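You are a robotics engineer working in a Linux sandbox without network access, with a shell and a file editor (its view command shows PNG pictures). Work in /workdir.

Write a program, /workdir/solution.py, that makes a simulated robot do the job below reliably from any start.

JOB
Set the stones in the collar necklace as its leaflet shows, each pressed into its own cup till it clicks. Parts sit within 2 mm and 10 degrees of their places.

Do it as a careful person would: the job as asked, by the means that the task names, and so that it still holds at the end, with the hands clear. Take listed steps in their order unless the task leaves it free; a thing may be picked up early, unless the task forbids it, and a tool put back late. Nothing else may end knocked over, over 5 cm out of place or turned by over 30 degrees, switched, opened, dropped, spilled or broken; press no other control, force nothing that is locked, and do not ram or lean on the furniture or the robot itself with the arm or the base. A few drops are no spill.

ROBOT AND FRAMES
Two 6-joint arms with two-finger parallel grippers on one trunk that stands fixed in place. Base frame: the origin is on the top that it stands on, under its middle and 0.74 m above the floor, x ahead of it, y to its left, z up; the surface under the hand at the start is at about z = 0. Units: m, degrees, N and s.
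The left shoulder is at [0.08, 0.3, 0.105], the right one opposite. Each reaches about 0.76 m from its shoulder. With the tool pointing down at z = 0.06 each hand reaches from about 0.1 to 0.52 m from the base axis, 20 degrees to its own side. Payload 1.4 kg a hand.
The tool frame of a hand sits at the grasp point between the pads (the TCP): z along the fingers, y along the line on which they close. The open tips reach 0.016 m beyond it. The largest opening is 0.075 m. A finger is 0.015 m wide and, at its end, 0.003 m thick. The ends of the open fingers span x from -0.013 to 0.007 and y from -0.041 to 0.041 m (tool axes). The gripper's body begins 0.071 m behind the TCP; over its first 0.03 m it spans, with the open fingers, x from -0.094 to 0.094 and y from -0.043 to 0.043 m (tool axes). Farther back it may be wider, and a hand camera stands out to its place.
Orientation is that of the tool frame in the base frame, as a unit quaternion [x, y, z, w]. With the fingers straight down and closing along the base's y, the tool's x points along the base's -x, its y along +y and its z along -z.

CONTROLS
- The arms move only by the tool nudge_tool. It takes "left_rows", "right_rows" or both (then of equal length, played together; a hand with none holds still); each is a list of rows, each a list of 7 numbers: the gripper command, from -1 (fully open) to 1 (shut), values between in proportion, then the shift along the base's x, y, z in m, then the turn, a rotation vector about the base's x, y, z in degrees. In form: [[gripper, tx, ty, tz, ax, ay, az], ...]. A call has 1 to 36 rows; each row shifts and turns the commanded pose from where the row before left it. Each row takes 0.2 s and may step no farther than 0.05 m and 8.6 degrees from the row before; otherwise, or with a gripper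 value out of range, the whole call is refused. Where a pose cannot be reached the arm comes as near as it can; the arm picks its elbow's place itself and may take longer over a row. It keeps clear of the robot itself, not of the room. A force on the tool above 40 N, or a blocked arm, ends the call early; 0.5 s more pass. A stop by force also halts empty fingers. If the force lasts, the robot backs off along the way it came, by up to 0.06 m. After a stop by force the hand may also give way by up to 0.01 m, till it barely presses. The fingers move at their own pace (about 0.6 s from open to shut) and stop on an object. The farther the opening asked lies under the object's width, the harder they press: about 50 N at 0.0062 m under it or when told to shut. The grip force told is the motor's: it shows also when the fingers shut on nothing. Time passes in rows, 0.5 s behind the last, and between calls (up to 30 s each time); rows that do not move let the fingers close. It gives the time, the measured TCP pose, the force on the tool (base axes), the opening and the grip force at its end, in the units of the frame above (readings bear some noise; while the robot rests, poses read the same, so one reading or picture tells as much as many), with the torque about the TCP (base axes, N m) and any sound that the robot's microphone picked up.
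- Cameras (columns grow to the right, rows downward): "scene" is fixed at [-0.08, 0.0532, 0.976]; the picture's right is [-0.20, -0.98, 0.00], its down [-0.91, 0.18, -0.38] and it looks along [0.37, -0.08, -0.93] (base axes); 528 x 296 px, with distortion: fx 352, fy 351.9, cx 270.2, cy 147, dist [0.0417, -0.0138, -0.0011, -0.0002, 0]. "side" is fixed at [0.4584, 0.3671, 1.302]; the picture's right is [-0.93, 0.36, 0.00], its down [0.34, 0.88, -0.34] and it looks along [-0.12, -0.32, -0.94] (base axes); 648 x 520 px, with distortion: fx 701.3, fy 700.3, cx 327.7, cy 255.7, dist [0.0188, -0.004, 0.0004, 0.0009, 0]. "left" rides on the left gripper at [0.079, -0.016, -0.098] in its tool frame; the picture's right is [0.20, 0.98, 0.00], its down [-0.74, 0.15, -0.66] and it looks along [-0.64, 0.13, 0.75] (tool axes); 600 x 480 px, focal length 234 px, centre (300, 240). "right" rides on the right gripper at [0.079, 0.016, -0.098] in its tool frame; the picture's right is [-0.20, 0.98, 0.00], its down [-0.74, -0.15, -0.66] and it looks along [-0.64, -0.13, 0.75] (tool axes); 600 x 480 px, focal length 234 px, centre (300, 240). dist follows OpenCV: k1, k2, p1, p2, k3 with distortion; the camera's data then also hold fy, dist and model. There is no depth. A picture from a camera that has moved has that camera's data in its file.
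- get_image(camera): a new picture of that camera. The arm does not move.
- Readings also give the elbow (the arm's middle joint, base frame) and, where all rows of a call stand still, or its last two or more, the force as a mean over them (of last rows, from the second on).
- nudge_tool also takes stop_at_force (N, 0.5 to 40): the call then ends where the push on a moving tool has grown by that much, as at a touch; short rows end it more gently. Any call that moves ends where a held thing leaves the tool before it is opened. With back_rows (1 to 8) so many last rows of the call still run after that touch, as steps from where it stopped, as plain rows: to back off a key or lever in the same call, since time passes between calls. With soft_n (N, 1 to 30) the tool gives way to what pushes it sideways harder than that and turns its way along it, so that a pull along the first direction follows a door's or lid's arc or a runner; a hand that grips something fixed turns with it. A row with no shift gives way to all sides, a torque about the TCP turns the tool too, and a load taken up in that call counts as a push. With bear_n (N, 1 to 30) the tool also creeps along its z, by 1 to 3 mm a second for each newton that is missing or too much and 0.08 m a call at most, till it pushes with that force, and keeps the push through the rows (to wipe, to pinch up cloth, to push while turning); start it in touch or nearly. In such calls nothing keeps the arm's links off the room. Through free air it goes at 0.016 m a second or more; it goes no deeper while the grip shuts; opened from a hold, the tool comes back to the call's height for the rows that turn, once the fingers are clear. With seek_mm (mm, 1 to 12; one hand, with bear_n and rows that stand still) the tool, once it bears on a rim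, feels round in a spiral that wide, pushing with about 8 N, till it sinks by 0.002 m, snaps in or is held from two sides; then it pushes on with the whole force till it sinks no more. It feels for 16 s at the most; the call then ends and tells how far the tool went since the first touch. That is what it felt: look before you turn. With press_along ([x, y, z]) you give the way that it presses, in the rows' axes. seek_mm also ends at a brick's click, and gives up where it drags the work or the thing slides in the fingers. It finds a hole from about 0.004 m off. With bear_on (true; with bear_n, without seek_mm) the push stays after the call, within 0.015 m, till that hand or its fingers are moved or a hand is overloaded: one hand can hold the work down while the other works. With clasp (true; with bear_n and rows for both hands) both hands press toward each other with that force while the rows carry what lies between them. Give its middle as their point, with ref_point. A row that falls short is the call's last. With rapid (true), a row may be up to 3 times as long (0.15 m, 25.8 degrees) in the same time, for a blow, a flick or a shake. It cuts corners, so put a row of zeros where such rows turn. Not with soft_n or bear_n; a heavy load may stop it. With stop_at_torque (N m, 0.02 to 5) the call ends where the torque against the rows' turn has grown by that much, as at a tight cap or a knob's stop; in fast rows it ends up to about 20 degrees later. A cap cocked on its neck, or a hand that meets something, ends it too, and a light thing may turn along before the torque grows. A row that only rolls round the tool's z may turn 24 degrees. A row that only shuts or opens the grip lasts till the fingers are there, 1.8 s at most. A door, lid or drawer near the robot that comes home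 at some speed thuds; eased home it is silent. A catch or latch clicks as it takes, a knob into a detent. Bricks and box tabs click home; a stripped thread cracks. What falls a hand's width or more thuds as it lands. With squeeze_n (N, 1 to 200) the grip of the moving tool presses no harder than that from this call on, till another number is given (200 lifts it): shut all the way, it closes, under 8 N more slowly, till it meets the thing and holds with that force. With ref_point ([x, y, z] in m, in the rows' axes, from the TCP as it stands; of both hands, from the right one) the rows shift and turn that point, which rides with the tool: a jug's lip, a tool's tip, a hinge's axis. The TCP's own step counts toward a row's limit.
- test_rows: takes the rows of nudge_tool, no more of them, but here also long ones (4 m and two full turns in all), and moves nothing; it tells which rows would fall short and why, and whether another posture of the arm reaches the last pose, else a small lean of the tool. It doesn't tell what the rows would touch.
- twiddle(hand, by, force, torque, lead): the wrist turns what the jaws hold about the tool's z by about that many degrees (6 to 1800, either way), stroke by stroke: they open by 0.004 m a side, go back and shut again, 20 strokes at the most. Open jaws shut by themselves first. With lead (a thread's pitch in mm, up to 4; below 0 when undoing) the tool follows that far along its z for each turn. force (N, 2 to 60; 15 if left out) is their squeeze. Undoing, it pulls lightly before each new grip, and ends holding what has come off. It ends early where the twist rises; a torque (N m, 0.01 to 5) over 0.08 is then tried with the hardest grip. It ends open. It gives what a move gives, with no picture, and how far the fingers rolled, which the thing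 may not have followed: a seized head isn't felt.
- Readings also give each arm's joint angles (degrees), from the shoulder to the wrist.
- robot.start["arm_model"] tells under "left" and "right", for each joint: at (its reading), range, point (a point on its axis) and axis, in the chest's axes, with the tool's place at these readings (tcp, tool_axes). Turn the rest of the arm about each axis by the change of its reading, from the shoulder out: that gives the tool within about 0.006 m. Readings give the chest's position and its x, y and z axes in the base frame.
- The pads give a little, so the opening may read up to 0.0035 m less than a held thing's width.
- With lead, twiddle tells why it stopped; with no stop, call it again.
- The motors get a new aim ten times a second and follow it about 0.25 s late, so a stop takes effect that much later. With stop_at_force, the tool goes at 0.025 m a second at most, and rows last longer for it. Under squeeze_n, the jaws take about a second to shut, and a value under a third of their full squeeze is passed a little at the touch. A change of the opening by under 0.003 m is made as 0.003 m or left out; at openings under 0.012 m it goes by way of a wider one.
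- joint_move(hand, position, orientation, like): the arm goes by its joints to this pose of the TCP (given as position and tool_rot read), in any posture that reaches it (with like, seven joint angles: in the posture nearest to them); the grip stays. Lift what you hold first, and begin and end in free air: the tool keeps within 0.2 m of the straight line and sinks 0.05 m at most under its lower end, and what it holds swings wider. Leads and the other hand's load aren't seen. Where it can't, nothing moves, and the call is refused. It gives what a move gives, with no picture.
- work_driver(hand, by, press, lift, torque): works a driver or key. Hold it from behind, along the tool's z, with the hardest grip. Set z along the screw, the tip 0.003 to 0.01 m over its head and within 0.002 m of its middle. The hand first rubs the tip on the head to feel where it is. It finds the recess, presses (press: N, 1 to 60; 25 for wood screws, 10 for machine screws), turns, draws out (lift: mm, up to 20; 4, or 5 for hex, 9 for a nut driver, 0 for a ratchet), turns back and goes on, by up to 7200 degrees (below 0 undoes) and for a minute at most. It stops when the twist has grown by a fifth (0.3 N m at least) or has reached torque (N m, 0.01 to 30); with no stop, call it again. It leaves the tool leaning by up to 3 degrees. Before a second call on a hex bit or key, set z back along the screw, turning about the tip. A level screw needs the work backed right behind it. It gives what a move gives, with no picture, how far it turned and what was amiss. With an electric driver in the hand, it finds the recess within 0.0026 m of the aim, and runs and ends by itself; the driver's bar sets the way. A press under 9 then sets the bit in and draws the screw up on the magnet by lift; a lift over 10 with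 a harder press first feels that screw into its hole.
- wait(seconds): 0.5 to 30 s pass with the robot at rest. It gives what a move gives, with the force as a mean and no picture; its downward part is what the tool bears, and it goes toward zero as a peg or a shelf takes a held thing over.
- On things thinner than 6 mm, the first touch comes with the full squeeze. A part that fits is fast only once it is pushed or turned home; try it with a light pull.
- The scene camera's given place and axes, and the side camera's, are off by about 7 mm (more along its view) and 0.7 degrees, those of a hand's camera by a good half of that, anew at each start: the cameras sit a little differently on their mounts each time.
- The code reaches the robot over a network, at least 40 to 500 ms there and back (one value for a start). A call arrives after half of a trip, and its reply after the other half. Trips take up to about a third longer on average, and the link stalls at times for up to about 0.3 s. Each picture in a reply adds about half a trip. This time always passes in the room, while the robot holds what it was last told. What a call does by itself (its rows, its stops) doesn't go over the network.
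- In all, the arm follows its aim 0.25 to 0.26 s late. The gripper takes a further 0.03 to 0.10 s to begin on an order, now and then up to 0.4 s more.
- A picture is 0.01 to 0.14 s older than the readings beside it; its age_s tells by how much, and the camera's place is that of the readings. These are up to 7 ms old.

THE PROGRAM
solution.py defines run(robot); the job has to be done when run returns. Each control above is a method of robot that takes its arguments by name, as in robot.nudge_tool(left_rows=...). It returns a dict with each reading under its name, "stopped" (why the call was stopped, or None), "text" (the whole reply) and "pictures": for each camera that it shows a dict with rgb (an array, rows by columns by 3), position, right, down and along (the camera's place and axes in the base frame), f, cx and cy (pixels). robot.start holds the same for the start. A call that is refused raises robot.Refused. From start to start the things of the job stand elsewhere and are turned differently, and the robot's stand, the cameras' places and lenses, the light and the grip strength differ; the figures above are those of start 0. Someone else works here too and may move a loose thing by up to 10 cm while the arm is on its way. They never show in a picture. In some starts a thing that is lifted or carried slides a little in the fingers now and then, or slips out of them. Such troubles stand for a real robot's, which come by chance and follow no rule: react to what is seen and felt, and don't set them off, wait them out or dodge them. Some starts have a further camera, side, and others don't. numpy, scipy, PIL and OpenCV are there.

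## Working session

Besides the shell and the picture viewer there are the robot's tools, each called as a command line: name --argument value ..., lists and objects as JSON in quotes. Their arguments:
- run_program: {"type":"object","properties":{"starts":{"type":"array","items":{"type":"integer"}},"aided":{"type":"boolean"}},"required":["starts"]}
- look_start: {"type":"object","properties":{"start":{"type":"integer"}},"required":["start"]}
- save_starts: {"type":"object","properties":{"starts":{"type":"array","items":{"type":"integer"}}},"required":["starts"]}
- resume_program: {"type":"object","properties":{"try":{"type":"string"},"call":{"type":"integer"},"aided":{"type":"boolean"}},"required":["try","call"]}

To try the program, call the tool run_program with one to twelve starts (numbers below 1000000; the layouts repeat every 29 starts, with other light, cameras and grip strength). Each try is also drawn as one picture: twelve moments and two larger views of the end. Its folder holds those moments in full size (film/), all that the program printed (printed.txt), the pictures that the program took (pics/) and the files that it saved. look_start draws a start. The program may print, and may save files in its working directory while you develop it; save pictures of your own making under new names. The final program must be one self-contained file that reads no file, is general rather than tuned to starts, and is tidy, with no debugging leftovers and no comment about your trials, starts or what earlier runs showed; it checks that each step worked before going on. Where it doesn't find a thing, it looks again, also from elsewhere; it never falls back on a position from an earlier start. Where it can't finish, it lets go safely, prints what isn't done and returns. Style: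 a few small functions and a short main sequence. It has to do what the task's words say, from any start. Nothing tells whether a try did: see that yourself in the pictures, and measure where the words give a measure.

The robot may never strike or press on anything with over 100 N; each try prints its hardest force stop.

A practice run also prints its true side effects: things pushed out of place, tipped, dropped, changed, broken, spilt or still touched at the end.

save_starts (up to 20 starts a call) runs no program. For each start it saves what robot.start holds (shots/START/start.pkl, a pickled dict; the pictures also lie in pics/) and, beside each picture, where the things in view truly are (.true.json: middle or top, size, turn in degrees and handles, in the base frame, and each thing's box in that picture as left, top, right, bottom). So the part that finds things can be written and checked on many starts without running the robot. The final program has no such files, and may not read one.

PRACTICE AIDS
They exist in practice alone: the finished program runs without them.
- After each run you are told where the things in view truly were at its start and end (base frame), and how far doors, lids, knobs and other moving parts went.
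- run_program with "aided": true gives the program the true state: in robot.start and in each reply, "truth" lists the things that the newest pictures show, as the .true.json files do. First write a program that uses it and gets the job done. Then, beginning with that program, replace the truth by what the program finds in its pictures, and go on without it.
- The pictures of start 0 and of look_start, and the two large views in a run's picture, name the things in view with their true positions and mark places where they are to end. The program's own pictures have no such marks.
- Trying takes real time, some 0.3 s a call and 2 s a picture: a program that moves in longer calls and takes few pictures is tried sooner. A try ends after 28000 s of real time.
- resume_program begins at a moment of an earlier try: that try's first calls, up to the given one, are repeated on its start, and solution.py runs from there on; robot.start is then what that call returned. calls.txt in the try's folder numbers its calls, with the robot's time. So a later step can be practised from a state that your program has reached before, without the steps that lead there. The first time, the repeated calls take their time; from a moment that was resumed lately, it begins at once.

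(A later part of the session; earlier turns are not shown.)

```bash
cd /workdir && cat hand.py xdev.py solution.py
```

```text
from survey import *

# ---------------------------------------------------------------- a hand

STICTION = np.radians([0.2, 0.7, 0.6, 0.4, 0.5, 0.4])
TUCKED = np.radians([0, 0, 90, 80, 90, 0])
PARKED = np.radians([-45, -15, 100, 80, 90, 0])
WIDEST = 0.075
RANDOM = np.random.default_rng(0)


class View:
    """A hand camera's picture with the poses that go with it."""

    def __init__(self, rgb, tool, mount, hidden, agreeing):
        self.light, self.tint = tints(rgb)
        self.white = np.percentile(self.light[::4, ::4], 90)
        self.tool, self.camera, self.hidden, self.agreeing = tool, tool @ mount, hidden, agreeing
        self.doubt = 0.5 + 1.2 * np.exp(-agreeing / 50)      # pixels


class Hand:
    def __init__(self, robot, side, board, stones):
        self.robot, self.side, self.reply, self.stones = robot, side, robot.start, stones
        self.chain = Chain(robot.start, side)
        self.aim = self.q = self.chain.first
        self.opening, self.snaps = WIDEST, 0
        self.held = None      # a stone whose pose is in the tool frame
        mount = inv(read_pose(robot.start, side)) @ picture_pose(robot.start['pictures'][side])
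        self.calibration = Calibration(self.chain, board, mount)

    def listen(self, reply):
        self.snaps += any(sound in str(reply.get('heard')) for sound in ('snap', 'click'))
        return reply

    def call(self, name, **arguments):
        self.reply = self.listen(getattr(self.robot, name)(**arguments))
        self.q = self.chain.solve(read_pose(self.reply, self.side))

    def width(self):
        return self.reply[self.side + '_grip_width']

    def pose(self, q=None):
        return self.calibration.tool(self.q if q is None else q, self.calibration.x)

    def joints(self, target):
        return self.calibration.joints(target)

    def board(self):
        return inv(self.calibration.base(self.calibration.x))

    def collar(self):
        return self.calibration.collar(self.calibration.x)

    def reach(self, place):
        return length((place - apply(inv(self.board()), self.chain.points[0]))[..., :2])

    def clearance(self, points, but=None):
        distances = [ground_distance(points, RIM_Z), fixture_distance(points, self.board())]
        distances += [post_distance(points, *stone.post()) for stone in self.stones if stone is not but]
        return np.min(distances, 0)

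    def room(self, poses):
        """The room to spare around the hand and its load at each of these poses."""
        load = self.held.corners()[::3] if self.held else HAND[:0]
        skin = np.r_[HAND + max(self.opening, self.width()) * HAND_SPREAD, load]
        return (self.clearance(apply(poses, skin)) - np.r_[HAND_ROOM, [2 * MM] * len(load)]).min(-1)

    def effort(self, poses, openings, but=None):
        """How awkward it is to work at each pose, for want of room or of joint travel; endless where it can't be."""
        q, effort = self.joints(poses), np.full(len(poses), np.inf)
        margin = np.minimum(self.chain.margin(q), self.chain.margin(self.joints(moved(poses, 0.03 * UP))))
        fit = margin > 2.5
        points = apply(poses[fit], HAND + np.broadcast_to(openings, len(poses))[fit, None, None] * HAND_SPREAD)
        room = (self.clearance(points, but) - HAND_ROOM).min(-1)
        shoulder = apply(inv(self.board()), self.chain.links(q[fit])[1][:, 1])
        crowding = np.exp((0.05 - length((points - shoulder[:, None])[..., :2]).min(-1)) / 0.01)
        stretch = np.exp((q[fit, 2] - np.radians(25)) / -0.3)
        effort[fit] = np.where(room > 0, 4 * np.exp(-room / (2 * MM)) + 4 * np.exp(-margin[fit] / 8)
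                               + 8 * crowding + 4 * stretch, np.inf)
        return effort

    def rows(self, path, rest=0):
        poses = self.chain.pose(np.array([self.aim, *path]))
        steps = [gap(b, a) for a, b in zip(poses, poses[1:])] + [np.zeros(6)] * rest
        grip = float(np.clip(1 - 2 * self.opening / WIDEST, -1, 1))
        return [[grip, *step[:3].tolist(), *np.degrees(step[3:]).tolist()] for step in steps]

    def play(self, path, rest=0, **options):
        """Runs through joint postures, a row each. Tells whether all of them ran."""
        rows = self.rows(path, rest)
        for k in range(0, len(rows), 36):
            self.call('nudge_tool', **{self.side + '_rows': rows[k:k + 36]}, **options)
            if self.reply['stopped']:
                self.anchor(self.q)
                return False
        self.aim = path[-1] if len(path) else self.aim
        return True

    def anchor(self, q):
        """Sets the command to a posture close by, wherever a stop or a push has left it."""
        pose = self.chain.pose(q)
        try:
            self.call('joint_move', hand=self.side, position=pose[:3, 3].tolist(), like=self.reply[self.side + '_joint angles'],
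                      orientation=Rotation.from_matrix(pose[:3, :3]).as_quat().tolist())
            self.aim = q
        except self.robot.Refused:
            self.aim = self.q

    def allowed(self, path):
        """Whether the robot finds this path clear of itself."""
        tcp = self.chain.pose(np.array(path))[:, :3, 3]
        if length((tcp[:, None] - ARM_FEET)[..., :2]).min() > 0.26 and length(tcp[:, :2]).min() > 0.2:
            return True
        rows = self.rows([path[k] for k in np.unique(np.linspace(0, len(path) - 1, 36).astype(int))])
        return 'fall short' not in self.robot.test_rows(**{self.side + '_rows': rows})['text']

    def between(self, a, b, step=0.03):
        """Postures evenly spaced from a to b."""
        poses = self.chain.pose(np.linspace(a, b, 7))
        steps = np.array([gap(p, o) for o, p in zip(poses, poses[1:])])
        count = 6 * max(length(steps[:, :3]).max() / step, np.degrees(length(steps[:, 3:]).max()) / 7.5)
        return list(np.linspace(a, b, int(count) + 2)[1:])

    def route(self, q, beyond=()):
        """Postures that lead to q through free air, or None. The postures beyond have to be allowed too."""
        if self.chain.margin(np.array([q, *beyond])).min() < 1:
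            return None
        spare = min(self.room(self.pose(np.array([self.aim, q]))).min(), 0.012) - 2 * MM
        for share in (0, 0.1, 0.2, 0.35, 0.6, 1):
            stops = [end + share * (TUCKED - end) * [0, 1, 1, 1, 1, 0] for end in (self.aim, q)]
            stops = [self.aim, *stops, q] if share else stops
            path = sum((self.between(a, b) for a, b in zip(stops, stops[1:])), [])
            if self.room(self.pose(np.array(path))).min() > spare and self.allowed([*path, *beyond]):
                return path
        return None

    def travel(self, target):
        """Goes to a pose in free air. Tells whether it got there."""
        path = self.route(self.joints(target)) if self.room(target) > 0 else None
        return path is not None and self.play(path, rest=3)

    def choose(self, targets, ways_in, costs):
        """The cheapest target that has a route to where its way in begins: its index and that route."""
        postures, costs = self.joints(targets), costs + RANDOM.uniform(0, 0.5, len(costs))
        for _ in range(20):
            if not np.isfinite(costs).any():
                break
            k = np.argmin(costs)
            path = self.route(self.joints(moved(targets[k], -ways_in[k])), [postures[k]])
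            if path is not None:
                return k, path
            costs[length(postures - postures[k]) < 0.2] = np.inf
        return None, None

    def line(self, target, step=8 * MM):
        """Postures along the straight way to a pose nearby, as far as they can be reached."""
        start = self.pose(self.aim)
        way = gap(target, start)
        shares = np.linspace(0, 1, int(max(length(way[:3]) / step, length(way[3:]) / 0.1)) + 2)[1:, None]
        path = self.joints(moved(start, shares * way[:3], shares * way[3:]))
        return list(path[np.cumprod(self.chain.margin(path) > 0.3) > 0])

    def shift(self, by, rest=0):
        return self.play(self.line(moved(self.pose(self.aim), by)), rest)

    def shiver(self, path, sizes):
        """The path with a swing about it: as that dies, the sticking joints end near the middle of their friction."""
        levers = self.chain.slopes(path[-1]) * STICTION[:, None] * [1, 1, 2]
        signs = min(((1, 1, a, b, c, 1) for a in (1, -1) for b in (1, -1) for c in (1, -1)),
                    key=lambda s: length(s @ levers))
        low, high = self.chain.limits.T
        return [np.clip(q + STICTION * signs * size * (-1) ** k, low + 0.01, high - 0.01)
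                for k, (q, size) in enumerate(zip(path, sizes))]

    def ease_to(self, target):
        path = [self.aim, *self.line(target)]
        return self.play(path[1:-1] + self.shiver(path[-1:] * 15, np.linspace(2.2, 0, 15)), rest=1)

    def settle(self, target, tolerance):
        """Comes to rest at a pose nearby, checked by eye. Gives the last view, or None where it was stopped."""
        goal = target
        for gain in (0.8, 0.6, 0.5, 0.4, 0.4):
            if not self.ease_to(goal):
                return None
            view = self.look()
            error = gap(target, view.tool)
            if length(error[:3] / tolerance) < 1:
                break
            goal = moved(goal, gain * error[:3], 0.5 * gain * error[3:])
        return view

    def picture(self):
        picture = self.listen(self.robot.get_image(camera=self.side))['pictures'][self.side]
        self.q = self.chain.solve(picture_pose(picture) @ inv(self.calibration.nominal_mount))
        return picture['rgb']

    def look(self, touching=False):
        rgb, c = self.picture(), self.calibration
        hidden = hand_mask(c.mount(c.x), self.width())
        solids = [stone.corners() for stone in self.stones]
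        solids += [apply(self.pose(), self.held.corners())] if self.held else []
        camera = c.camera(self.q, c.x)
        solids = [solid for solid in solids if apply(inv(camera), solid)[:, 2].min() > 0.02]
        x, agreeing = c.see_kit(rgb.mean(2, dtype=np.float32), hidden | covered(camera, solids, 3), self.q, touching)
        return View(rgb, c.tool(self.q, x), c.mount(x), hidden, agreeing)

    def look_around(self, place, count, earlier=()):
        """Close views of a place from different sides."""
        offset, yaw, tilt = combinations(range(7), np.arange(0, 360, 24), [-30, -5, 15, 32])
        poses = pointing(place + at_height(0.045 * (offset > 0)[:, None] * circle(60 * offset), 0.045), yaw, tilt)
        mount, postures = self.calibration.mount(self.calibration.x), self.joints(poses)
        sights, self.opening = (poses @ mount)[:, :3, 3] - place, WIDEST
        shown = in_view(hand_mask(mount, self.opening, 30), project(poses @ mount, [place])[:, 0], 50)
        usable = shown & (self.chain.margin(postures) > 3)
        usable[usable] = self.room(poses[usable]) > 6 * MM
        views = []
        for _ in range(25):
            if len(views) == count or not usable.any():
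                break
            novelty = np.min([angle(sights, view.camera[:3, 3] - place) for view in [*earlier, *views]]
                             + [np.full(len(poses), 60)], 0)
            worth = novelty - 300 * length(sights) - 0.12 * np.degrees(np.abs(postures - self.aim).max(1))
            k = np.argmax(np.where(usable, worth, -np.inf))
            if self.travel(poses[k]):
                views.append(self.look())
            usable &= length(postures - postures[k]) > 0.4
        return views

    def around_foot(self, reach, bearing, height, heading, tilt):
        """A pose given from the arm's foot, with angles counted toward the other arm."""
        inward = -1 if self.side == 'left' else 1
        place = np.r_[self.chain.points[0, :2] + reach * circle(inward * bearing), height]
        return inv(self.board()) @ pointing(place, inward * (bearing + heading), tilt)

    def set_opening(self, opening, rest=4):
        self.opening = opening
        return self.play([], rest)

    def park(self):
        path = self.route(PARKED) if np.abs(self.aim - PARKED).max() > 0.01 else []
        return path is not None and self.play(path)
"dev harness: logs what the job does against the truth (aided runs)"
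import pickle, time, glob, json, os, sys, functools, traceback
import job as J, hand as HM
from job import *
np.set_printoptions(linewidth=200,suppress=True,precision=1)
def boards(): return {int(k):np.array(v) for k,v in json.load(open('/workdir/tmp/boards.json')).items()}
def true_place(t,s): return np.array(t['centre'])-boards()[int(s)%29]
S=dict(depth=0,truth=None,pic=0,stack=[],t=0,file=None,views=None,b=None,heard=[],ncall=0)
def say(*a):
    if S['file']: print(f"{S['t']:6.0f} #{S['ncall']:<4d} "+'  '*len(S['stack'])+' '.join(str(x) for x in a),file=S['file'],flush=True)
class Spy:
    def __init__(s,r): s.r=r; s.start=r.start; s.Refused=r.Refused
    def __getattr__(s,n):
        f=getattr(s.r,n)
        def g(**k):
            S['ncall']+=1
            try: r=f(**k)
            except s.Refused as e: say('REFUSED',n,str(e)[:200]); raise
            S['t']=r.get('time_s',S['t']); S['last']=r
            if n=='get_image': S['pic']+=1; S['truth']=r.get('truth') or S['truth']; S['rgb']=list(r['pictures'].values())[0]['rgb']
            if n=='test_rows':
                if 'fall short' in r['text']: say('oracle no',r['text'][r['text'].find('('):][:70])
            else:
                if r.get('stopped'): say('STOPPED',r['stopped'][:170])
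                if r.get('heard'): say('HEARD',r['heard'])
                if 'fell short' in r['text'] or 'fall short' in r['text']: say('SHORT',r['text'][:200])
            if 'bear_n' in k:
                side='left' if 'left_rows' in k else 'right'; say('bear',k['bear_n'],r.get(side+'_mean force'),r[side+'_position'])
            return r
        return g
def mm(v): return (np.asarray(v)*1000).round(1)
def vs(colour,pose):
    p=apply(pose,[4.7*MM*(CUT[colour]=='drop'),0,7.4*MM]); out=f'{colour} {mm(p)} tilt {angle(pose[:3,2],UP):.0f} yaw {np.degrees(np.arctan2(pose[1,0],pose[0,0])):.0f}'
    T=[t for t in S['truth'] or [] if t['name'].startswith(colour) and 'stone' in t['name']]
    if T:
        t=min(T,key=lambda t:length(np.array(t['centre'])-S['b']-p)); out+=f" | true{mm(np.array(t['centre'])-S['b']-p).round()} tilt {t['tilt']} yaw {t['yaw']:.0f}"
    return out
def wrap(owner,name,before=None,after=None):
    f=getattr(owner,name)
    @functools.wraps(f)
    def g(*a,**k):
        if before: say(name,before(*a,**k))
        S['stack'].append(name); t0=time.process_time()
        try: r=f(*a,**k)
        finally: S['stack'].pop()
        if after: say(name+':',after(r,*a,**k))
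        return r
    setattr(owner,name,g)
def dump(kind,**d):
    if S['views']: pickle.dump(dict(kind=kind,**d),S['views']); S['views'].flush()
def install():
    look=Hand.look
    def look2(self,*a,**k):
        v=look(self,*a,**k); v.id=S['pic']
        dump('view',id=v.id,call=S['ncall'],side=self.side,tool=v.tool,camera=v.camera,agreeing=v.agreeing,width=self.width(),stack=list(S['stack']),truth=S['truth'],q=self.q,aim=self.aim,x=self.calibration.x.copy(),board=self.board(),
             held=self.held and (self.held.colour,self.held.pose.copy()),stones=[(s.colour,s.pose.copy()) for s in self.stones],force=self.reply[self.side+'_wrist_force'],b=S['b'])
        S['view']=v
        if 'settle' in S['stack']: say('look',v.id,v.agreeing,'err',mm(gap(S['target'],v.tool)[:3]),np.degrees(gap(S['target'],v.tool)[3:]).round(1),'lag',np.degrees(self.aim-self.q).round(1))
        return v
    Hand.look=look2
    settle=Hand.settle
    def settle2(self,target,*a,**k): S['target']=target; return settle(self,target,*a,**k)
    Hand.settle=settle2; wrap(Hand,'settle')
    def fitted(r,colour,place,views,*a,**k):
        dump('fit',colour=colour,place=place,views=[v.id for v in views],pose=r[0],score=r[1],lead=r[2],truth=S['truth'],b=S['b'],stack=list(S['stack']))
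        return f'{[(v.id,v.agreeing) for v in views]} score {r[1]:.2f} lead {r[2]:.2f} match {colour_match(colour,r[0],views):.2f} '+vs(colour,r[0])
    wrap(J,'fit_stone',None,fitted)
    wrap(J,'inspect',None,lambda r,h,s,*a,**k:f'{h.side} {r}')
    wrap(J,'still_there',None,lambda r,s,v:f'{r} {v.id} {v.agreeing} '+vs(s.colour,s.pose))
    def planned(r,h,s,c):
        if not r: return 'NONE'
        T=s.pose@r[0]; return f"reach {h.reach(s.middle()):.2f} slant {angle(T[:3,2],-UP):.0f} lean {np.degrees(np.arcsin(T[2,1])):.0f} w {r[1]*1e3:.1f} tip {mm(apply(r[0],TIP*UP))} q {np.degrees(h.joints(T)).round()}"
    wrap(J,'plan_grasp',None,planned)
    wrap(J,'pick',None,lambda r,h,*a:f'{r} width {h.width()} '+(f'held {mm(h.held.middle())}' if h.held else ''))
    def held(r,h,v):
        dump('hold',view=v.id,colour=h.held.colour,pose=v.tool@h.held.pose)
        return f'{r} {v.id} {v.agreeing} held {mm(h.held.middle())} axis {h.held.pose[:3,2].round(2).tolist()} F {h.reply[h.side+"_wrist_force"]} base {mm((v.tool@h.held.pose)[:3,3])} '+vs(h.held.colour,v.tool@h.held.pose)
    wrap(J,'check_hold',None,held)
    wrap(J,'insert',lambda h,c:f'cup {mm(c.place)} collar {mm(h.collar()[:2,3])}',lambda r,*a:r)
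    wrap(J,'put_down',lambda *a:'')
    wrap(J,'let_go',None,lambda r,h:f'{r.colour} {mm(r.middle())} tilt {r.tilt():.0f} slant {angle(h.pose()[:3,2],-UP):.0f}')
    wrap(J,'press',None,lambda r,*a:r)
    wrap(Job,'survey',lambda j:'',lambda r,j:'\n'+'\n'.join('            '+vs(s.colour,s.pose) for s in j.stones))
    wrap(Job,'advance',lambda j,c,*a:f'======== {c.colour} {mm(c.place[:2])}')
def harness(robot,run):
    S['file']=open('log.txt','w'); S['views']=open('views.pkl','wb'); S['truth']=robot.start.get('truth')
    p=find_board(list(robot.start['pictures'].values()))[:3,3]; S['b']=np.array([round((p[0]-.31)/.05)*.05+.31,round((p[1]+.02)/.05)*.05-.02,0])
    install(); t0=time.time()
    try: run(Spy(robot))
    except Exception: say(traceback.format_exc()); print(traceback.format_exc()[-600:])
    print(f"real {time.time()-t0:.0f}s cpu {time.process_time():.0f}s sim {S['t']:.0f}s calls {S['ncall']} pics {S['pic']}")
def load(n,s):
    d=glob.glob(f'/workdir/runs/{n:03d}_start{s}')[0]; f=open(d+'/views.pkl','rb'); out=[]
    while True:
        try: out.append(pickle.load(f))
        except Exception: break
    pics=sorted(glob.glob(d+'/pics/*.png'),key=lambda p:int(os.path.basename(p).split('_')[0])); pics=[p for p in pics if int(os.path.basename(p).split('_')[0])>0]
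    V={e['id']:e for e in out if e['kind']=='view'}
    for e in V.values(): e['path']=pics[e['id']-1] if e['id']<=len(pics) else None
    return V,[e for e in out if e['kind']!='view']
def view(e):
    rgb=cv2.imread(e['path'])[...,::-1].copy(); mount=inv(e['tool'])@e['camera']
    v=View(rgb,e['tool'],mount,hand_mask(mount,e['width']),e['agreeing']); v.rgb=rgb; v.id=e['id']; return v
def overlay(v,cut,pose,half=30,z=3,gain=True):
    c=project(v.camera,apply(pose,[MIDDLE[cut]]))[0]
    im=cv2.resize(cv2.getRectSubPix(v.rgb,(2*half,2*half),tuple(map(float,c)))[...,::-1],None,fx=z,fy=z,interpolation=cv2.INTER_CUBIC)
    im=np.clip(im*min(3,230/np.percentile(im,97)),0,255).astype(np.uint8).copy()
    pts,n=outlines(cut,pose[None],v.camera); px=(project(v.camera,pts[0])-c)*z+half*z-0.5
    for p,ok in zip(px,unhidden(v,pts[0])): cv2.circle(im,tuple((p*16).astype(int).tolist()),14,(0,255,255) if ok else (0,0,255),-1,cv2.LINE_AA,4)
    return im
import os; os.environ['OMP_NUM_THREADS']=os.environ['OPENBLAS_NUM_THREADS']='1'
import sys; sys.path.insert(0,'/workdir')
import xdev, job
def main(robot):
    j=job.Job(robot)
    for hand in j.hands:
        hand.park(); hand.anchor(hand.aim)
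    j.survey()
    for cup in [j.cups[k] for k in (0,1,7,11)]:
        for _ in range(6):
            if not cup.stone: j.advance(cup)
    for hand in j.hands: hand.park()
    print([c.colour for c in j.cups if c.stone])
def run(robot): xdev.harness(robot,main)
```

```bash
cd /workdir && cat job.py
```

```text
from hand import *
import copy

# ---------------------------------------------------------------- ways to hold a stone

TIP = FINGER[0, 0, 2]
GAP = 4 * MM           # between an open finger and the stone
SEAT_Z = 14.3 * MM     # a stone's base before it is pressed home
# Directions in the stone's plane along which the fingers can close, and how unsure each is.
CLOSINGS = dict(round=dict.fromkeys(range(0, 180, 15), 0), square={45: 0, 135: 0}, oval={90: 0, 0: 5},
                drop={90: 0, 75: 1, 105: 1, 60: 1, 120: 1, 45: 5, 135: 5, 30: 7, 150: 7})
SYMMETRY = dict(round=15, square=90, oval=180, drop=360)
TILT_COST = [0, 20, 35, 50, 90, 105, 115, 180], [0, 3, 10, 26, 30, 36, 48, 60]      # a stone rights itself from up to 40 degrees
SPOTS = np.c_[tuple(combinations(np.arange(-0.1, 0.09, 0.02), np.r_[-0.22:-0.12:0.02, 0.14:0.23:0.02], [MAT_Z]))]


def grasps(stone):
    """Tool poses in the stone's frame that grip it from above, its width in each, and how unsure each is."""
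    up, found = stone.pose[2, :3], []
    spin = np.degrees(np.arctan2(up[1], up[0])) * (stone.cut == 'round')
    closings = [(np.r_[circle(a + spin), 0], UP, 5.4 * MM * UP, flaw) for a, flaw in CLOSINGS[stone.cut].items()]
    for across, along, centre, flaw in closings + [(UP, np.array([1, 0, 0]), MIDDLE[stone.cut], 14)]:
        extent = (SHAPE[stone.cut] - centre) @ across
        centre = centre + across * (extent.max() + extent.min()) / 2
        side, turn, aside, depth = combinations([1, -1], np.arange(0, 360, 5), [-3, 0, 3], [-1.5, 0, 2, 4, 6])
        y, z = side[:, None] * across, circle(turn) @ [along, np.cross(along, across)]
        holds = frame(np.stack([np.cross(y, z), y, z], -1), centre) @ frame(p=np.c_[aside, 0 * side, depth] * MM - TIP * UP)
        x, _, z = apply(inv(holds), centre + np.linspace(-5, 5, 21)[:, None] * MM * along).T - TIP * UP[:, None, None]
        touched = (np.clip(np.min([-z, 6.2 * MM - x, x + 5.4 * MM - 0.89 * z], 0) / MM, 0, 1)).sum(0) / 2      # mm
        good = (touched > 2.8) & (holds[:, :3, 2] @ up < -0.6) & ((depth >= 2) | (along is UP))
        found.append((holds[good], np.full(good.sum(), np.ptp(extent)),
                      flaw + 5 * np.exp((2.8 - touched[good]) / 1.5) + 0.1 * np.abs(aside[good])))
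    return [np.concatenate(part) for part in zip(*found)]


def rightings(cut, holds, openings):
    """Ways to set a held stone down nearer upright: for each hold, tool poses over level ground and their costs."""
    axis = holds[:, 2, :3]
    amounts = np.minimum(np.arange(0, 61, 2.5), angle(axis, -UP)[:, None])
    turns = rot(np.radians(amounts)[..., None] * unit(np.cross(axis, -UP))[:, None])
    poses = pointing(np.zeros(3), np.zeros(())) @ frame(turns)
    stones, up = poses @ inv(holds)[:, None], np.swapaxes(poses[..., 2, :3], 1, 2)
    lowest = (SHAPE[cut] @ np.swapaxes(stones[..., 2, :3], 1, 2)).min(1) + stones[..., 2, 3]
    skin = (HAND + openings[:, None, None] * HAND_SPREAD) @ up - HAND_ROOM[:, None]
    height = np.maximum(-lowest, 1.2 * MM - skin.min(1))
    middle, fall = turned(stones[..., :3, :3], MIDDLE[cut]) + stones[..., :3, 3], (height + lowest) / MM
    costs = np.interp(angle(stones[..., :3, 2], UP), *TILT_COST) + 0.8 * (height + middle[..., 2]) / MM + 0.03 * amounts
    return moved(poses, middle * [-1, -1, 0] + height[..., None] * UP), np.where(fall < 6, costs, np.inf)


def slant_cost(poses):
    return (angle(poses[..., :3, 2], -UP) / 15) ** 2


class Cup:
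    def __init__(self, colour, distance, bearing):
        self.colour, self.place, self.stone = colour, np.r_[cup_place(distance, bearing), SEAT_Z], None
        self.seats = frame(spun(np.arange(0, 360, SYMMETRY[CUT[colour]])), self.place)

    def holds(self, stone, hand):
        """Whether the stone sits down in this cup."""
        seats = hand.collar() @ self.seats
        miss = (stone.pose - seats[0])[:3, 3] / MM
        turn = angle(seats[:, :3, 0], stone.pose[:3, 0]).min()
        return length(miss[:2]) < 1.6 and miss[2] < 1.6 and stone.tilt() < 9 and turn < 12

    def effort(self, hand, holds, openings):
        """For each hold and each seat, how awkward it is to put the stone in."""
        poses = (hand.collar() @ self.seats @ holds[:, None]).reshape(-1, 4, 4)
        costs = hand.effort(poses, np.repeat(openings, len(self.seats))) + 2 * slant_cost(poses)
        return costs.reshape(len(holds), -1)


# ---------------------------------------------------------------- handling one stone

def inspect(hand, stone, count=3):
    """Finds the stone's pose from close by. Tells whether it was there."""
    views = []
    for count in (count, 2):
        views += hand.look_around(stone.middle(), count, views)
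        if not views:
            return False
        pose, score, lead = fit_stone(stone.colour, stone.middle(), views, 12 * MM)
        if lead > 0.04 and score > 0.4:
            break
    if score < 0.3 or colour_match(stone.colour, pose, views) < 0.3:
        return False
    stone.pose = pose
    return True


def still_there(stone, view):
    """Tells whether the view shows the stone where it should be, and takes up a small difference."""
    view = copy.copy(view)
    view.doubt = 0.3
    poses, scores = align(stone.colour, stone.pose[None], [view], ([1.5 * MM, 1.5 * MM, 0.3 * MM], 0.01))
    if scores[0] < 0.15 or colour_match(stone.colour, poses[0], [view]) < 0.25:
        return False
    stone.pose = poses[0]
    return True


def plan_grasp(hand, stone, cup):
    """The best hold that suits what comes next: the hold, the stone's width there and the route; or None."""
    holds, widths, costs = grasps(stone)
    targets, openings = stone.pose @ holds, widths + 2 * GAP
    costs += hand.effort(targets, openings, stone) + 0.3 * slant_cost(targets) + 8 * np.abs(targets[:, 2, 1])
    best = np.argsort(costs)[:min(np.isfinite(costs).sum(), 3000)]
    if not len(best):
        return None
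    onward = 20 + rightings(stone.cut, holds[best], openings[best])[1].min(1)
    if stone.tilt() < 10:
        some = best[:2400 // len(cup.seats)]
        hand.stones.remove(stone)
        onward[:len(some)] = np.minimum(onward[:len(some)], cup.effort(hand, holds[some], openings[some]).min(1))
        hand.stones.append(stone)
    hand.opening = openings[best].min()
    k, path = hand.choose(targets[best], 0.03 * targets[best, :3, 2], costs[best] + np.minimum(onward, 200))
    return None if path is None else (holds[best[k]], widths[best[k]], path)


def pick(hand, stone, hold, width, path):
    """Grips the stone and lifts it. Tells whether the hand has it."""
    hand.opening = width + 2 * GAP
    if not hand.play(path, rest=3) or not still_there(stone, hand.look()):
        return False
    view = hand.settle(stone.pose @ hold, 1.2 * MM)
    if view and hand.set_opening(0, rest=5) and -4.5 * MM < hand.width() - width < 1.5 * MM:
        hand.held = Stone(stone.colour, inv(hold))
        hand.held.pose[:3, 3] += (apply(inv(view.tool), stone.middle()) - hand.held.middle()) * [1, 0, 1]
        hand.stones.remove(stone)
        hand.shift(0.035 * UP, rest=3)
        return True
    hand.set_opening(width + 2 * GAP)
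    hand.shift(-0.035 * hand.pose()[:3, 2])
    return False


def check_hold(hand, view):
    """Finds how the stone lies between the fingers, where it may have slid. Tells whether it is still there."""
    held, view = hand.held, copy.copy(view)
    view.doubt = 0.2
    aside, down, turn = combinations([0, -2.5, 2.5], [0, 2.5, 5], [0, -20, 20])
    slides = frame(rot(np.radians(turn)[:, None] * [0, 1, 0]), held.middle() + np.c_[aside, 0 * down, down] * MM)
    poses = view.tool @ slides @ frame(p=-held.middle()) @ held.pose
    spread = np.array([1, 0.3, 0.6]) * MM, [0.015, 0.04, 0.04 if held.cut == 'drop' else 0.015]
    poses, scores = align(held.colour, poses, [view], spread, view.tool[:3, :3])
    best = np.argmax(scores - 0.04 * (aside != 0) - 0.03 * (down != 0) - 0.06 * (turn != 0))
    held.pose = inv(view.tool) @ poses[best]
    return hand.width() > 6 * MM and colour_match(held.colour, poses[best], [view]) > 0.2


def let_go(hand):
    """Opens the fingers a little and draws them back. Gives the stone as it was let go."""
    stone = Stone(hand.held.colour, hand.pose() @ hand.held.pose)
    hand.held = None
    hand.set_opening(hand.width() + 2 * GAP + MM)
    hand.shift(-0.02 * hand.pose()[:3, 2] + 0.015 * UP, rest=2)
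    hand.stones.append(stone)
    return stone


def put_down(hand, next_hand, cup):
    """Sets the held stone on a free spot of the mat, as upright as the hand can."""
    opening = hand.width() + 2 * GAP + MM
    poses, costs = (part[0] for part in rightings(hand.held.cut, inv(hand.held.pose)[None], np.array([opening])))
    free = np.min([length((SPOTS - stone.middle())[:, :2]) for stone in hand.stones] + [np.ones(len(SPOTS))], 0)
    worth = (8 * np.exp((0.03 - free) / 0.015) + 10 * length(SPOTS - hand.pose()[:3, 3]) + 1e3 * (free < 0.028)
             + sum(((one.reach(SPOTS) - 0.3) / 0.06) ** 2 for one in (hand, next_hand)))
    ways = np.unique(np.minimum(costs, 500).round(2), return_index=True)[1][:16:2]
    spot, way, yaw = combinations(np.argsort(worth)[:12], ways, np.arange(0, 360, 20))
    targets = frame(spun(yaw), SPOTS[spot]) @ poses[way]
    costs = hand.effort(targets, opening) + worth[spot] + np.minimum(costs[way], 500)
    k, path = hand.choose(targets, np.broadcast_to(-0.03 * UP, (len(targets), 3)), costs)
    if path is not None and hand.play(path):
        hand.settle(targets[k], np.array([4, 4, 1.2]) * MM)
    let_go(hand)


def insert(hand, cup):
    """Lowers the held stone into its cup. Tells whether it went in."""
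    hold = inv(hand.held.pose)
    costs = cup.effort(hand, hold[None], [hand.width() + 2 * GAP])[0]
    k, path = hand.choose(hand.collar() @ cup.seats @ hold, np.tile(-0.025 * UP, (len(costs), 1)),
                          np.where(costs < 25, costs, np.inf))
    if path is None or not hand.play(path, rest=3) or not check_hold(hand, hand.look()):
        return False
    for _ in range(3):
        target = hand.collar() @ cup.seats[k] @ inv(hand.held.pose)
        if not np.isfinite(hand.effort(moved(target, 1.5 * MM * UP)[None], hand.width() + 2 * GAP)[0]):
            return False
        view = hand.settle(moved(target, 5.5 * MM * UP), np.array([0.55, 0.55, 1.5]) * MM)
        snaps, above = hand.snaps, hand.aim
        if not view or hand.width() < 6 * MM:
            return False
        below = hand.joints(moved(hand.pose(above), -13 * MM * UP))
        path = np.linspace(above, below, 14)[[*range(14), 13, 13, 13, 13]]
        hand.play(hand.shiver(path, np.r_[[1.2] * 14, 0.9, 0.6, 0.3, 0]), rest=1)
        view = hand.look(touching=True)
        check_hold(hand, view)
        height = (view.tool @ hand.held.pose)[2, 3]
        if hand.snaps > snaps or height < SEAT_Z + 1.5 * MM:
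            hand.shift(6 * MM * UP)
            return True
        hand.held.pose[:3, 3] += (RIM_Z - height) * inv(view.tool)[:3, :3] @ (
            (sight := view.camera[:3, 3] - cup.place) / sight[2]) * 0.7
        hand.play(hand.line(moved(hand.pose(above), 5 * MM * UP)))
    return False


def press(hand, stone):
    """Presses on the stone with shut fingertips. Tells whether it clicked."""
    top = np.r_[stone.middle()[:2], stone.corners()[:, 2].max()]
    yaw, tilt = combinations(np.arange(0, 360, 15), [0, -10, 10, 20, 30])
    targets = pointing(top, yaw, tilt) @ frame(p=-np.c_[(0.4 + 4.5 * np.sign(tilt)) * MM, 0 * tilt, TIP + 0 * tilt])
    costs = hand.effort(targets, 0.0, stone) + 3 * slant_cost(targets)
    costs += 0.02 * np.degrees(np.nan_to_num(np.abs(hand.joints(targets) - hand.aim).max(1)))
    hand.opening, snaps = 0, hand.snaps
    k, path = hand.choose(targets, np.tile(-0.02 * UP, (len(costs), 1)), costs)
    if path is None or not hand.play(path, rest=3) or not hand.settle(moved(targets[k], 4 * MM * UP), 1.5 * MM):
        return False
    above = hand.joints(moved(hand.pose(hand.aim), 8 * MM * UP))
    for force in (8, 17, 24, 30, 30):
        if not hand.play([], rest=12, bear_n=force, press_along=[0, 0, -1]) or hand.snaps > snaps:
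            break
    hand.anchor(above)
    hand.shift(0.025 * UP)
    return hand.snaps > snaps


# ---------------------------------------------------------------- the job

SURVEY = np.array([(0.3, 48, 0.1, 90, -25), (0.41, 40, 0.09, 90, -15), (0.4, 15, 0.09, 90, -15), (0.28, 22, 0.1, 90, -25),
                   (0.27, -5, 0.11, 90, -25), (0.3, 10, 0.11, -90, -25), (0.3, 40, 0.1, -90, -25), (0.25, 68, 0.1, -90, -25)])


class Job:
    def __init__(self, robot):
        board = find_board(list(robot.start['pictures'].values()))
        self.stones, self.empty, self.surveys = [], [], 0
        self.hands = [Hand(robot, side, board, self.stones) for side in ('left', 'right')]
        self.cups = [Cup(*cup) for step in LEAFLET for cup in step]

    def use(self, hand):
        """Clears the other arm out of this one's way."""
        return all(other.park() for other in self.hands if other is not hand)

    def calibrate(self, hand):
        side = 1 if hand.side == 'left' else -1
        hand.travel(hand.around_foot(0.2, 68, 0.09, 22, -5))
        for opening in (0.03, WIDEST):
            hand.set_opening(opening)
            hand.calibration.see_fingers(hand.picture().mean(2, dtype=np.float32), hand.width())
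        for x, y, z, yaw, tilt in ((-0.05, 0.04, 0.1, -60, 10), (0, 0.03, 0.08, 10, 15), (-0.02, 0, 0.08, -110, 25)):
            if hand.travel(pointing([x, side * y, z], side * yaw, tilt)):
                yield hand.look()

    def survey(self):
        """Looks over the table with both hands, each time from other places, and lists the loose stones anew."""
        views = []
        for hand in self.hands:
            self.use(hand)
            views += [] if self.surveys else self.calibrate(hand)
            hand.opening = WIDEST
            for pose in SURVEY + bool(self.surveys) * RANDOM.uniform(-1, 1, SURVEY.shape) * [0.02, 8, 0, 20, 4]:
                views += [hand.look()] if hand.travel(hand.around_foot(*pose)) else []
            views += [hand.look()] if hand.travel(pointing([-0.03, 0, 0.1], -70 * np.sign(hand.pose()[1, 3]), 15)) else []
        self.surveys += 1
        self.stones[:] = [cup.stone for cup in self.cups if cup.stone]
        for colour in sorted(CUT, key='white'.__eq__):
            count = sum(cup.colour == colour and not cup.stone for cup in self.cups)
            taken = [stone.middle() for stone in self.stones] + self.empty * (colour == 'white')
            self.stones += find_stones(colour, count, views, hand.board(), taken) if count else []

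    def loose(self, cup):
        """The loose stones for a cup, the handiest first."""
        stones = [s for s in self.stones if s.colour == cup.colour and all(s is not c.stone for c in self.cups)]
        return sorted(stones, key=lambda stone: length(stone.middle() - cup.place))

    def handiest(self, *places):
        return sorted(self.hands, key=lambda hand: sum(
            weight * (max(hand.reach(place) - 0.4, 0) ** 2 + 10 * max(0.12 - hand.reach(place), 0) ** 2
                      + 0.01 * hand.reach(place)) for weight, place in zip((2, 1), places)))

    def advance(self, cup):
        """Brings a stone a step nearer to being set in this cup."""
        if not self.loose(cup):
            self.survey()
        if not self.loose(cup):
            return self.empty.clear()
        stone = self.loose(cup)[0]
        for hand in self.handiest(stone.middle(), cup.place):
            if hand.reach(stone.middle()) > 0.64 or not self.use(hand):
                continue
            if not inspect(hand, stone):
                self.empty.append(stone.middle())
                return self.stones.remove(stone)
            if cup.holds(stone, hand):
                cup.stone = stone if press(hand, stone) else None
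                return
            plan = plan_grasp(hand, stone, cup)
            if plan:
                return pick(hand, stone, *plan) and self.carry(hand, cup, stone.tilt() < 10)

    def carry(self, hand, cup, upright):
        snaps = hand.snaps
        if upright and insert(hand, cup):
            stone = let_go(hand)
            cup.stone = stone if hand.snaps > snaps else None
        elif hand.width() > 6 * MM:
            put_down(hand, self.handiest(cup.place)[0], cup)
        else:
            hand.held = None


def run(robot):
    job = Job(robot)
    for hand in job.hands:
        hand.park()
        hand.anchor(hand.aim)
    job.survey()
    for cup in job.cups:
        for _ in range(10):
            if not cup.stone:
                job.advance(cup)
    for hand in job.hands:
        hand.park()
    for cup in job.cups:
        if not cup.stone:
            print(f'Not done: the {cup.colour} stone at {(cup.place[:2] / MM).round()} mm is not set.')
```

```bash
cd /workdir && ls runs/ | tail -20 && wc -l runs/016_start2/log.txt && cut -c1-230 runs/016_start2/log.txt | sed -n 1,110p
```

```text
007_start12
007_start5
008_start12
009_start12
010_start12
011_start12
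012_start0
013_start11
013_start16
013_start28
013_start4
014_start14
014_start17
014_start2
014_start23
014_start26
014_start28
015_start12
015_start2
016_start2
221 runs/016_start2/log.txt
     9 #6    survey 
   121 #77   survey: 
            teal [101.3 177.9  18.1] tilt 1 yaw 0 | true[-0.  0. -0.] tilt 0 yaw -158
            teal [108.2 118.9  18.1] tilt 1 yaw 162 | true[-0.  0. -0.] tilt 0 yaw 94
            teal [ 148.9 -107.9    8. ] tilt 6 yaw -0 | true[ 0. -0.  0.] tilt 0 yaw -19
            red [ 113.5 -119.4   18.2] tilt 3 yaw -174 | true[-0. -1. -0.] tilt 0 yaw -38
            red [-48.  304.7   7.5] tilt 92 yaw 15 | true[0. 0. 0.] tilt 90 yaw 3
            green [ 57.2 194.9  18.1] tilt 2 yaw 66 | true[-0.  0. -1.] tilt 0 yaw 155
            green [-178.1  -92.8    9.6] tilt 15 yaw -140 | true[ 0. -1. -3.] tilt 0 yaw 37
            purple [ 21.2 143.   18.1] tilt 0 yaw 153 | true[-0.  0. -1.] tilt 0 yaw -26
            purple [-134.7  204.    18.2] tilt 4 yaw 29 | true[-0. -0. -1.] tilt 0 yaw -153
            blue [-185.5  194.1    7.4] tilt 2 yaw 156 | true[ 0. -0.  1.] tilt 0 yaw 66
            pink [-165.3  -43.7    7.2] tilt 91 yaw 128 | true[ 0. -0. -0.] tilt 90 yaw 126
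            white [  28.8 -134.7   18.3] tilt 1 yaw 130 | true[ 0. -0. -0.] tilt 0 yaw 49
            white [ -61.7 -241.1   18.3] tilt 4 yaw -168 | true[ 1.  0. -0.] tilt 0 yaw 123
   121 #77   advance ======== teal [-16.   0.]
   156 #86       fit_stone: [(29, 186), (30, 43), (31, 174)] score 0.58 lead 0.20 match 0.97 teal [107.9 118.7  18.1] tilt 0 yaw -7 | true[ 0.  0. -0.] tilt 0 yaw 94
   156 #86     inspect: left True
   156 #86     plan_grasp: reach 0.46 slant 0 lean -0 w 15.9 tip [0.  0.  5.4] q [  30.   43.   67.   72.   87. -103.]
   165 #88       still_there: True 32 133 teal [107.8 118.4  18.1] tilt 0 yaw -7 | true[ 0.  1. -0.] tilt 0 yaw 94
   170 #90         look 33 57 err [0.  0.2 0.4] [ 0.2 -0.1 -0.2] lag [ 0.1 -0.1  0.2  0.2  0.1 -0.1]
   174 #92     pick: True width 0.0143 held [ 0.2  0.  13.4]
   174 #92     insert cup [-16.    0.   14.3] collar [-0. -0.]
   177 #94       check_hold: True 34 329 held [ 0.3 -0.  13.7] axis [0.01, -0.0, -1.0] F [4.1, -4.7, 0.8] base [-14.2   2.9  34.1] teal [-14.    2.8  41.4] tilt 1 yaw -29 | true[ 0.  0. -0.] tilt 1 yaw 71
   182 #96         look 35 358 err [ 0.1 -0.6  1.8] [-0.3 -0.3  0.1] lag [ 0.1 -0.3  0.3 -0.1  0.2  0.1]
   186 #98         look 36 352 err [-0.1 -0.   0.7] [-0.3 -0.1 -0.2] lag [ 0.  -0.5  0.5 -0.1  0.1 -0.2]
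   191 #100      check_hold: True 37 326 held [ 0.3 -0.  14. ] axis [0.03, -0.0, -1.0] F [-0.5, 0.1, 2.2] base [-15.9  -0.3  14.2] teal [-15.8  -0.3  21.6] tilt 1 yaw -30 | true[ 1. -1.  0.] tilt 1 yaw 71
   192 #101    insert: True
   196 #103    let_go: teal [-15.8  -0.9  21.8] tilt 1 slant 1
   196 #103  advance ======== teal [-16.   0.]
   220 #112      fit_stone: [(38, 322), (39, 344), (40, 333)] score 0.49 lead 0.01 match 0.59 teal [-15.1  -0.1  22.8] tilt 4 yaw 149 | true[ 0. -1. -1.] tilt 0 yaw 71
   228 #116      fit_stone: [(38, 322), (39, 344), (40, 333), (41, 329), (42, 376)] score 0.49 lead 0.04 match 0.65 teal [-14.9  -0.3  22.8] tilt 4 yaw -54 | true[-0. -1. -1.] tilt 0 yaw 71
   228 #116    inspect: right True
   236 #119        look 43 386 err [ 1.1  0.2 -0.3] [-0.  -0.2 -0.1] lag [ 0.   0.1 -0.1  0.1  0.2  0.1]
   239 #120      bear 8 [4.14, 3.59, 7.3] [0.3432, -0.0155, 0.0463]
   242 #121      HEARD snap
   242 #121      bear 17 [3.14, 1.76, 14.73] [0.3421, -0.015, 0.0439]
   245 #123    press: True
   245 #123  advance ======== red [-9.8 30.5]
   257 #129      fit_stone: [(44, 45), (45, 155), (46, 38)] score 0.49 lead 0.14 match 0.84 red [ 113.2 -119.9   18.3] tilt 1 yaw -145 | true[-0. -0. -0.] tilt 0 yaw -38
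   257 #129    inspect: right True
   257 #129    plan_grasp: reach 0.44 slant 1 lean 1 w 16.0 tip [0.  0.  5.4] q [17. 38. 75. 65. 91. 85.]
   264 #131      still_there: True 47 164 red [ 113.  -120.3   18.4] tilt 1 yaw -145 | true[-0.  0. -0.] tilt 0 yaw -38
   269 #133        look 48 125 err [ 1.7  0.9 -0.5] [-0.  -0.1 -0.2] lag [ 0.1  0.3 -0.4  0.2 -0.1  0.3]
   273 #135        look 49 123 err [0.2 0.8 1.3] [ 0.1 -0.2 -0.1] lag [ 0.2  0.1 -0.4  0.1 -0.1  0.3]
   277 #137        look 50 125 err [-0.2  0.8  1.3] [ 0.1 -0.2  0. ] lag [ 0.2 -0.  -0.4  0.2 -0.1  0.2]
   281 #139        look 51 122 err [-0.4  0.8  0.6] [ 0.1 -0.1  0.2] lag [ 0.2  0.  -0.4  0.2 -0.1  0.2]
   286 #141    pick: True width 0.0143 held [ 0.9  0.  13.1]
   286 #141    insert cup [-9.8 30.5 14.3] collar [ 0.8 -0.4]
   288 #142      STOPPED stopped in row 7 (right hand): the held thing left the tool; the commanded pose is now the measured one
   289 #143    insert: False
   289 #143  advance ======== red [-9.8 30.5]
   307 #153      fit_stone: [(52, 23), (53, 37), (54, 61)] score 0.49 lead 0.04 match 0.70 red [-47.  303.9   7.7] tilt 92 yaw 166 | true[-1.  1.  0.] tilt 90 yaw 3
   307 #153    inspect: left True
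   307 #154    plan_grasp: reach 0.26 slant 32 lean -0 w 15.9 tip [1.7 0.2 4.4] q [ 27.  23. 115.  62. 114. -54.]
   312 #156      still_there: True 55 37 red [-47.7 304.6   7.7] tilt 92 yaw 167 | true[-0.  0.  0.] tilt 90 yaw 3
   317 #158        look 56 33 err [-0.2  1.9  0.9] [ 0.2 -0.3  0.8] lag [-0.2  0.  -0.2  0.3 -0.   0.6]
   321 #160        look 57 31 err [-0.6  0.   0. ] [0.1 0.1 0.5] lag [-0.2  0.1 -0.3  0.5 -0.1  0.6]
   326 #162    pick: True width 0.0143 held [-1.3 -0.  12.6]
   326 #162    put_down 
   335 #166        look 58 0 err [0.3 0.1 1.1] [-0.5 -0.4  0.2] lag [-0.1 -0.5  0.3 -0.3 -0.2  0.1]
   340 #168      let_go: red [-20.4 219.9  18.6] tilt 20 slant 39
   340 #168  advance ======== red [-9.8 30.5]
   350 #174      fit_stone: [(59, 48), (60, 57), (61, 54)] score 0.57 lead 0.13 match 0.87 red [-22.9 221.8  18.2] tilt 1 yaw -8 | true[-0.  0. -0.] tilt 0 yaw -156
   350 #174    inspect: left True
   350 #174    plan_grasp: reach 0.30 slant 1 lean 0 w 15.9 tip [0.  0.  5.4] q [ 10.  11. 115.  57.  88.  86.]
   359 #176      still_there: True 62 59 red [-23.  222.4  18.3] tilt 1 yaw -8 | true[-0. -0. -0.] tilt 0 yaw -156
   364 #178        look 63 56 err [ 0.2 -0.4  0.2] [-0.2 -0.5  0.5] lag [-0.  -0.5  0.5 -0.5 -0.1  0.4]
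   368 #180    pick: True width 0.0143 held [ 0.4  0.  13.6]
   368 #180    insert cup [-9.8 30.5 14.3] collar [-0.  -0.1]
   371 #182      check_hold: True 64 270 held [ 0.6  0.  13.9] axis [0.02, 0.0, -1.0] F [-5.2, 4.1, -1.7] base [-6.9 35.5 40.6] red [-7.1 35.3 48. ] tilt 2 yaw -31 | true[ 0. -0. -0.] tilt 1 yaw -178
   376 #184        look 65 317 err [ 0.  -1.   0.6] [-0.5 -0.2  0.6] lag [-0.  -0.5  0.7 -0.7 -0.   0.6]
   380 #186        look 66 318 err [ 0.3 -0.9  1.1] [-0.4 -0.2  0.4] lag [-0.  -0.4  0.4 -0.6 -0.1  0.7]
   384 #188        look 67 308 err [-0.1 -0.2  0.3] [-0.1 -0.1 -0.1] lag [-0.  -0.3  0.2 -0.3 -0.   0.4]
   389 #190      check_hold: True 68 312 held [ 0.4  0.3 13.9] axis [0.04, -0.0, -1.0] F [1.2, -0.6, 2.6] base [-9.2 30.1 14.9] red [-9.3 30.  22.3] tilt 1 yaw -30 | true[ 0.  0. -0.] tilt 2 yaw -176
   390 #191    insert: True
   394 #193    let_go: red [-9.3 30.2 22.1] tilt 0 slant 2
   394 #193  advance ======== red [-9.8 30.5]
   406 #199      fit_stone: [(69, 192), (70, 396), (71, 403)] score 0.45 lead 0.02 match 0.49 red [-8.7 31.4 20.7] tilt 80 yaw 45 | true[-0. -1.  1.] tilt 0 yaw -175
   416 #203      fit_stone: [(69, 192), (70, 396), (71, 403), (72, 270), (73, 346)] score 0.46 lead 0.03 match 0.52 red [-9.7 29.7 22. ] tilt 14 yaw 180 | true[1. 0. 0.] tilt 0 yaw -175
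   416 #203    inspect: left True
   416 #203    plan_grasp: reach 0.41 slant 14 lean 3 w 16.0 tip [-2.9  0.7  5.4] q [44. 33. 81. 58. 97. 30.]
   420 #205      still_there: True 74 398 red [-10.2  30.2  22. ] tilt 14 yaw 180 | true[ 1. -0.  0.] tilt 0 yaw -175
   425 #207        look 75 372 err [ 0.7  0.4 -1.1] [-0.3  0.2  0.5] lag [-0.2  0.   0.1 -0.2 -0.2  0.3]
   429 #209        look 76 372 err [0.7 0.2 1.7] [-0.2  0.   0.4] lag [-0.2 -0.  -0.1  0.1 -0.2  0.4]
   433 #211        look 77 366 err [ 1.5 -1.6  1.3] [-0.4 -0.2  0.3] lag [-0.2  0.1 -0.4 -0.1 -0.2  0.5]
   438 #213        look 78 365 err [-0.2 -0.2  0.6] [-0.2  0.   0.1] lag [-0.2  0.  -0.3  0.  -0.3  0.4]
   442 #215    pick: True width 0.0143 held [ 3.   0.  13.2]
   442 #215    put_down 
   450 #218        look 79 195 err [ 1.1 -0.1 -2.2] [0.3 0.1 0.7] lag [ 0.1  0.6 -0.2  0.   0.1  0.7]
   455 #220        look 80 197 err [ 0.9 -0.1 -2.2] [0.3 0.  0.3] lag [ 0.   0.9 -0.2 -0.3  0.1  0.6]
   459 #222        look 81 193 err [ 0.7 -0.2 -2.2] [ 0.2 -0.1  0.1] lag [ 0.   1.1  0.  -0.7  0.2  0.4]
   463 #224        look 82 192 err [ 0.5 -0.2 -2.2] [0.1 0.  0.1] lag [-0.   1.2  0.1 -0.8  0.2  0.4]
   468 #226        look 83 194 err [ 0.3 -0.2 -2.2] [-0.   0.1  0. ] lag [-0.1  1.2  0.1 -1.   0.   0.3]
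   472 #228      let_go: red [-59.4 140.3  18.8] tilt 0 slant 1
   472 #228  advance ======== red [-9.8 30.5]
   484 #234      fit_stone: [(84, 229), (85, 205), (86, 48)] score 0.58 lead 0.20 match 0.88 red [-60.2 141.5  18.2] tilt 0 yaw 50 | true[ 0.  0. -0.] tilt 0 yaw 79
   484 #234    inspect: left True
   484 #234    plan_grasp: reach 0.30 slant 0 lean -0 w 16.0 tip [0.  0.  5.4] q [ 26.  12. 114.  57.  87.  80.]
   489 #236      still_there: True 87 211 red [-60.  141.7  18.3] tilt 0 yaw 50 | true[ 0.  0. -0.] tilt 0 yaw 79
   494 #238        look 88 210 err [ 1.1 -0.5  0.7] [-0.2 -0.4  0.7] lag [-0.1 -0.4  0.2 -0.4 -0.   0.6]
   498 #240        look 89 213 err [-0.3 -0.   0.6] [-0.1 -0.2  0.4] lag [-0.1 -0.5  0.3 -0.3 -0.1  0.6]
   502 #242    pick: True width 0.0143 held [ 0.2  0.  13.2]
   502 #242    insert cup [-9.8 30.5 14.3] collar [ 0.7 -0.6]
   505 #244      check_hold: True 90 276 held [ 0.6 -0.1 13.5] axis [0.01, 0.0, -1.0] F [-3.9, 3.6, -1.2] base [-6.6 33.5 40.8] red [-6.7 33.4 48.2] tilt 1 yaw 60 | true[-0.  1. -0.] tilt 0 yaw 89
   510 #246        look 91 283 err [-1.3 -2.2  1.8] [-0.6 -0.5  0.3] lag [ 0.1 -0.7  0.8 -0.8 -0.1  0.6]
   514 #248        look 92 285 err [-0.4 -0.9  0.4] [-0.3 -0.2  0.1] lag [ 0.2 -0.6  0.5 -0.6 -0.   0.6]
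   518 #250        look 93 281 err [ 0.3 -0.7  0.8] [-0.3 -0.2  0.1] lag [ 0.2 -0.6  0.4 -0.5 -0.   0.7]
   522 #252        look 94 287 err [ 1.  -0.4  0.2] [-0.1 -0.2  0.3] lag [ 0.2 -0.4  0.2 -0.5  0.   0.8]
   527 #254        look 95 284 err [-0.2  0.4 -0.1] [-0.   0.   0.1] lag [ 0.2 -0.5  0.3 -0.4  0.   0.7]
```

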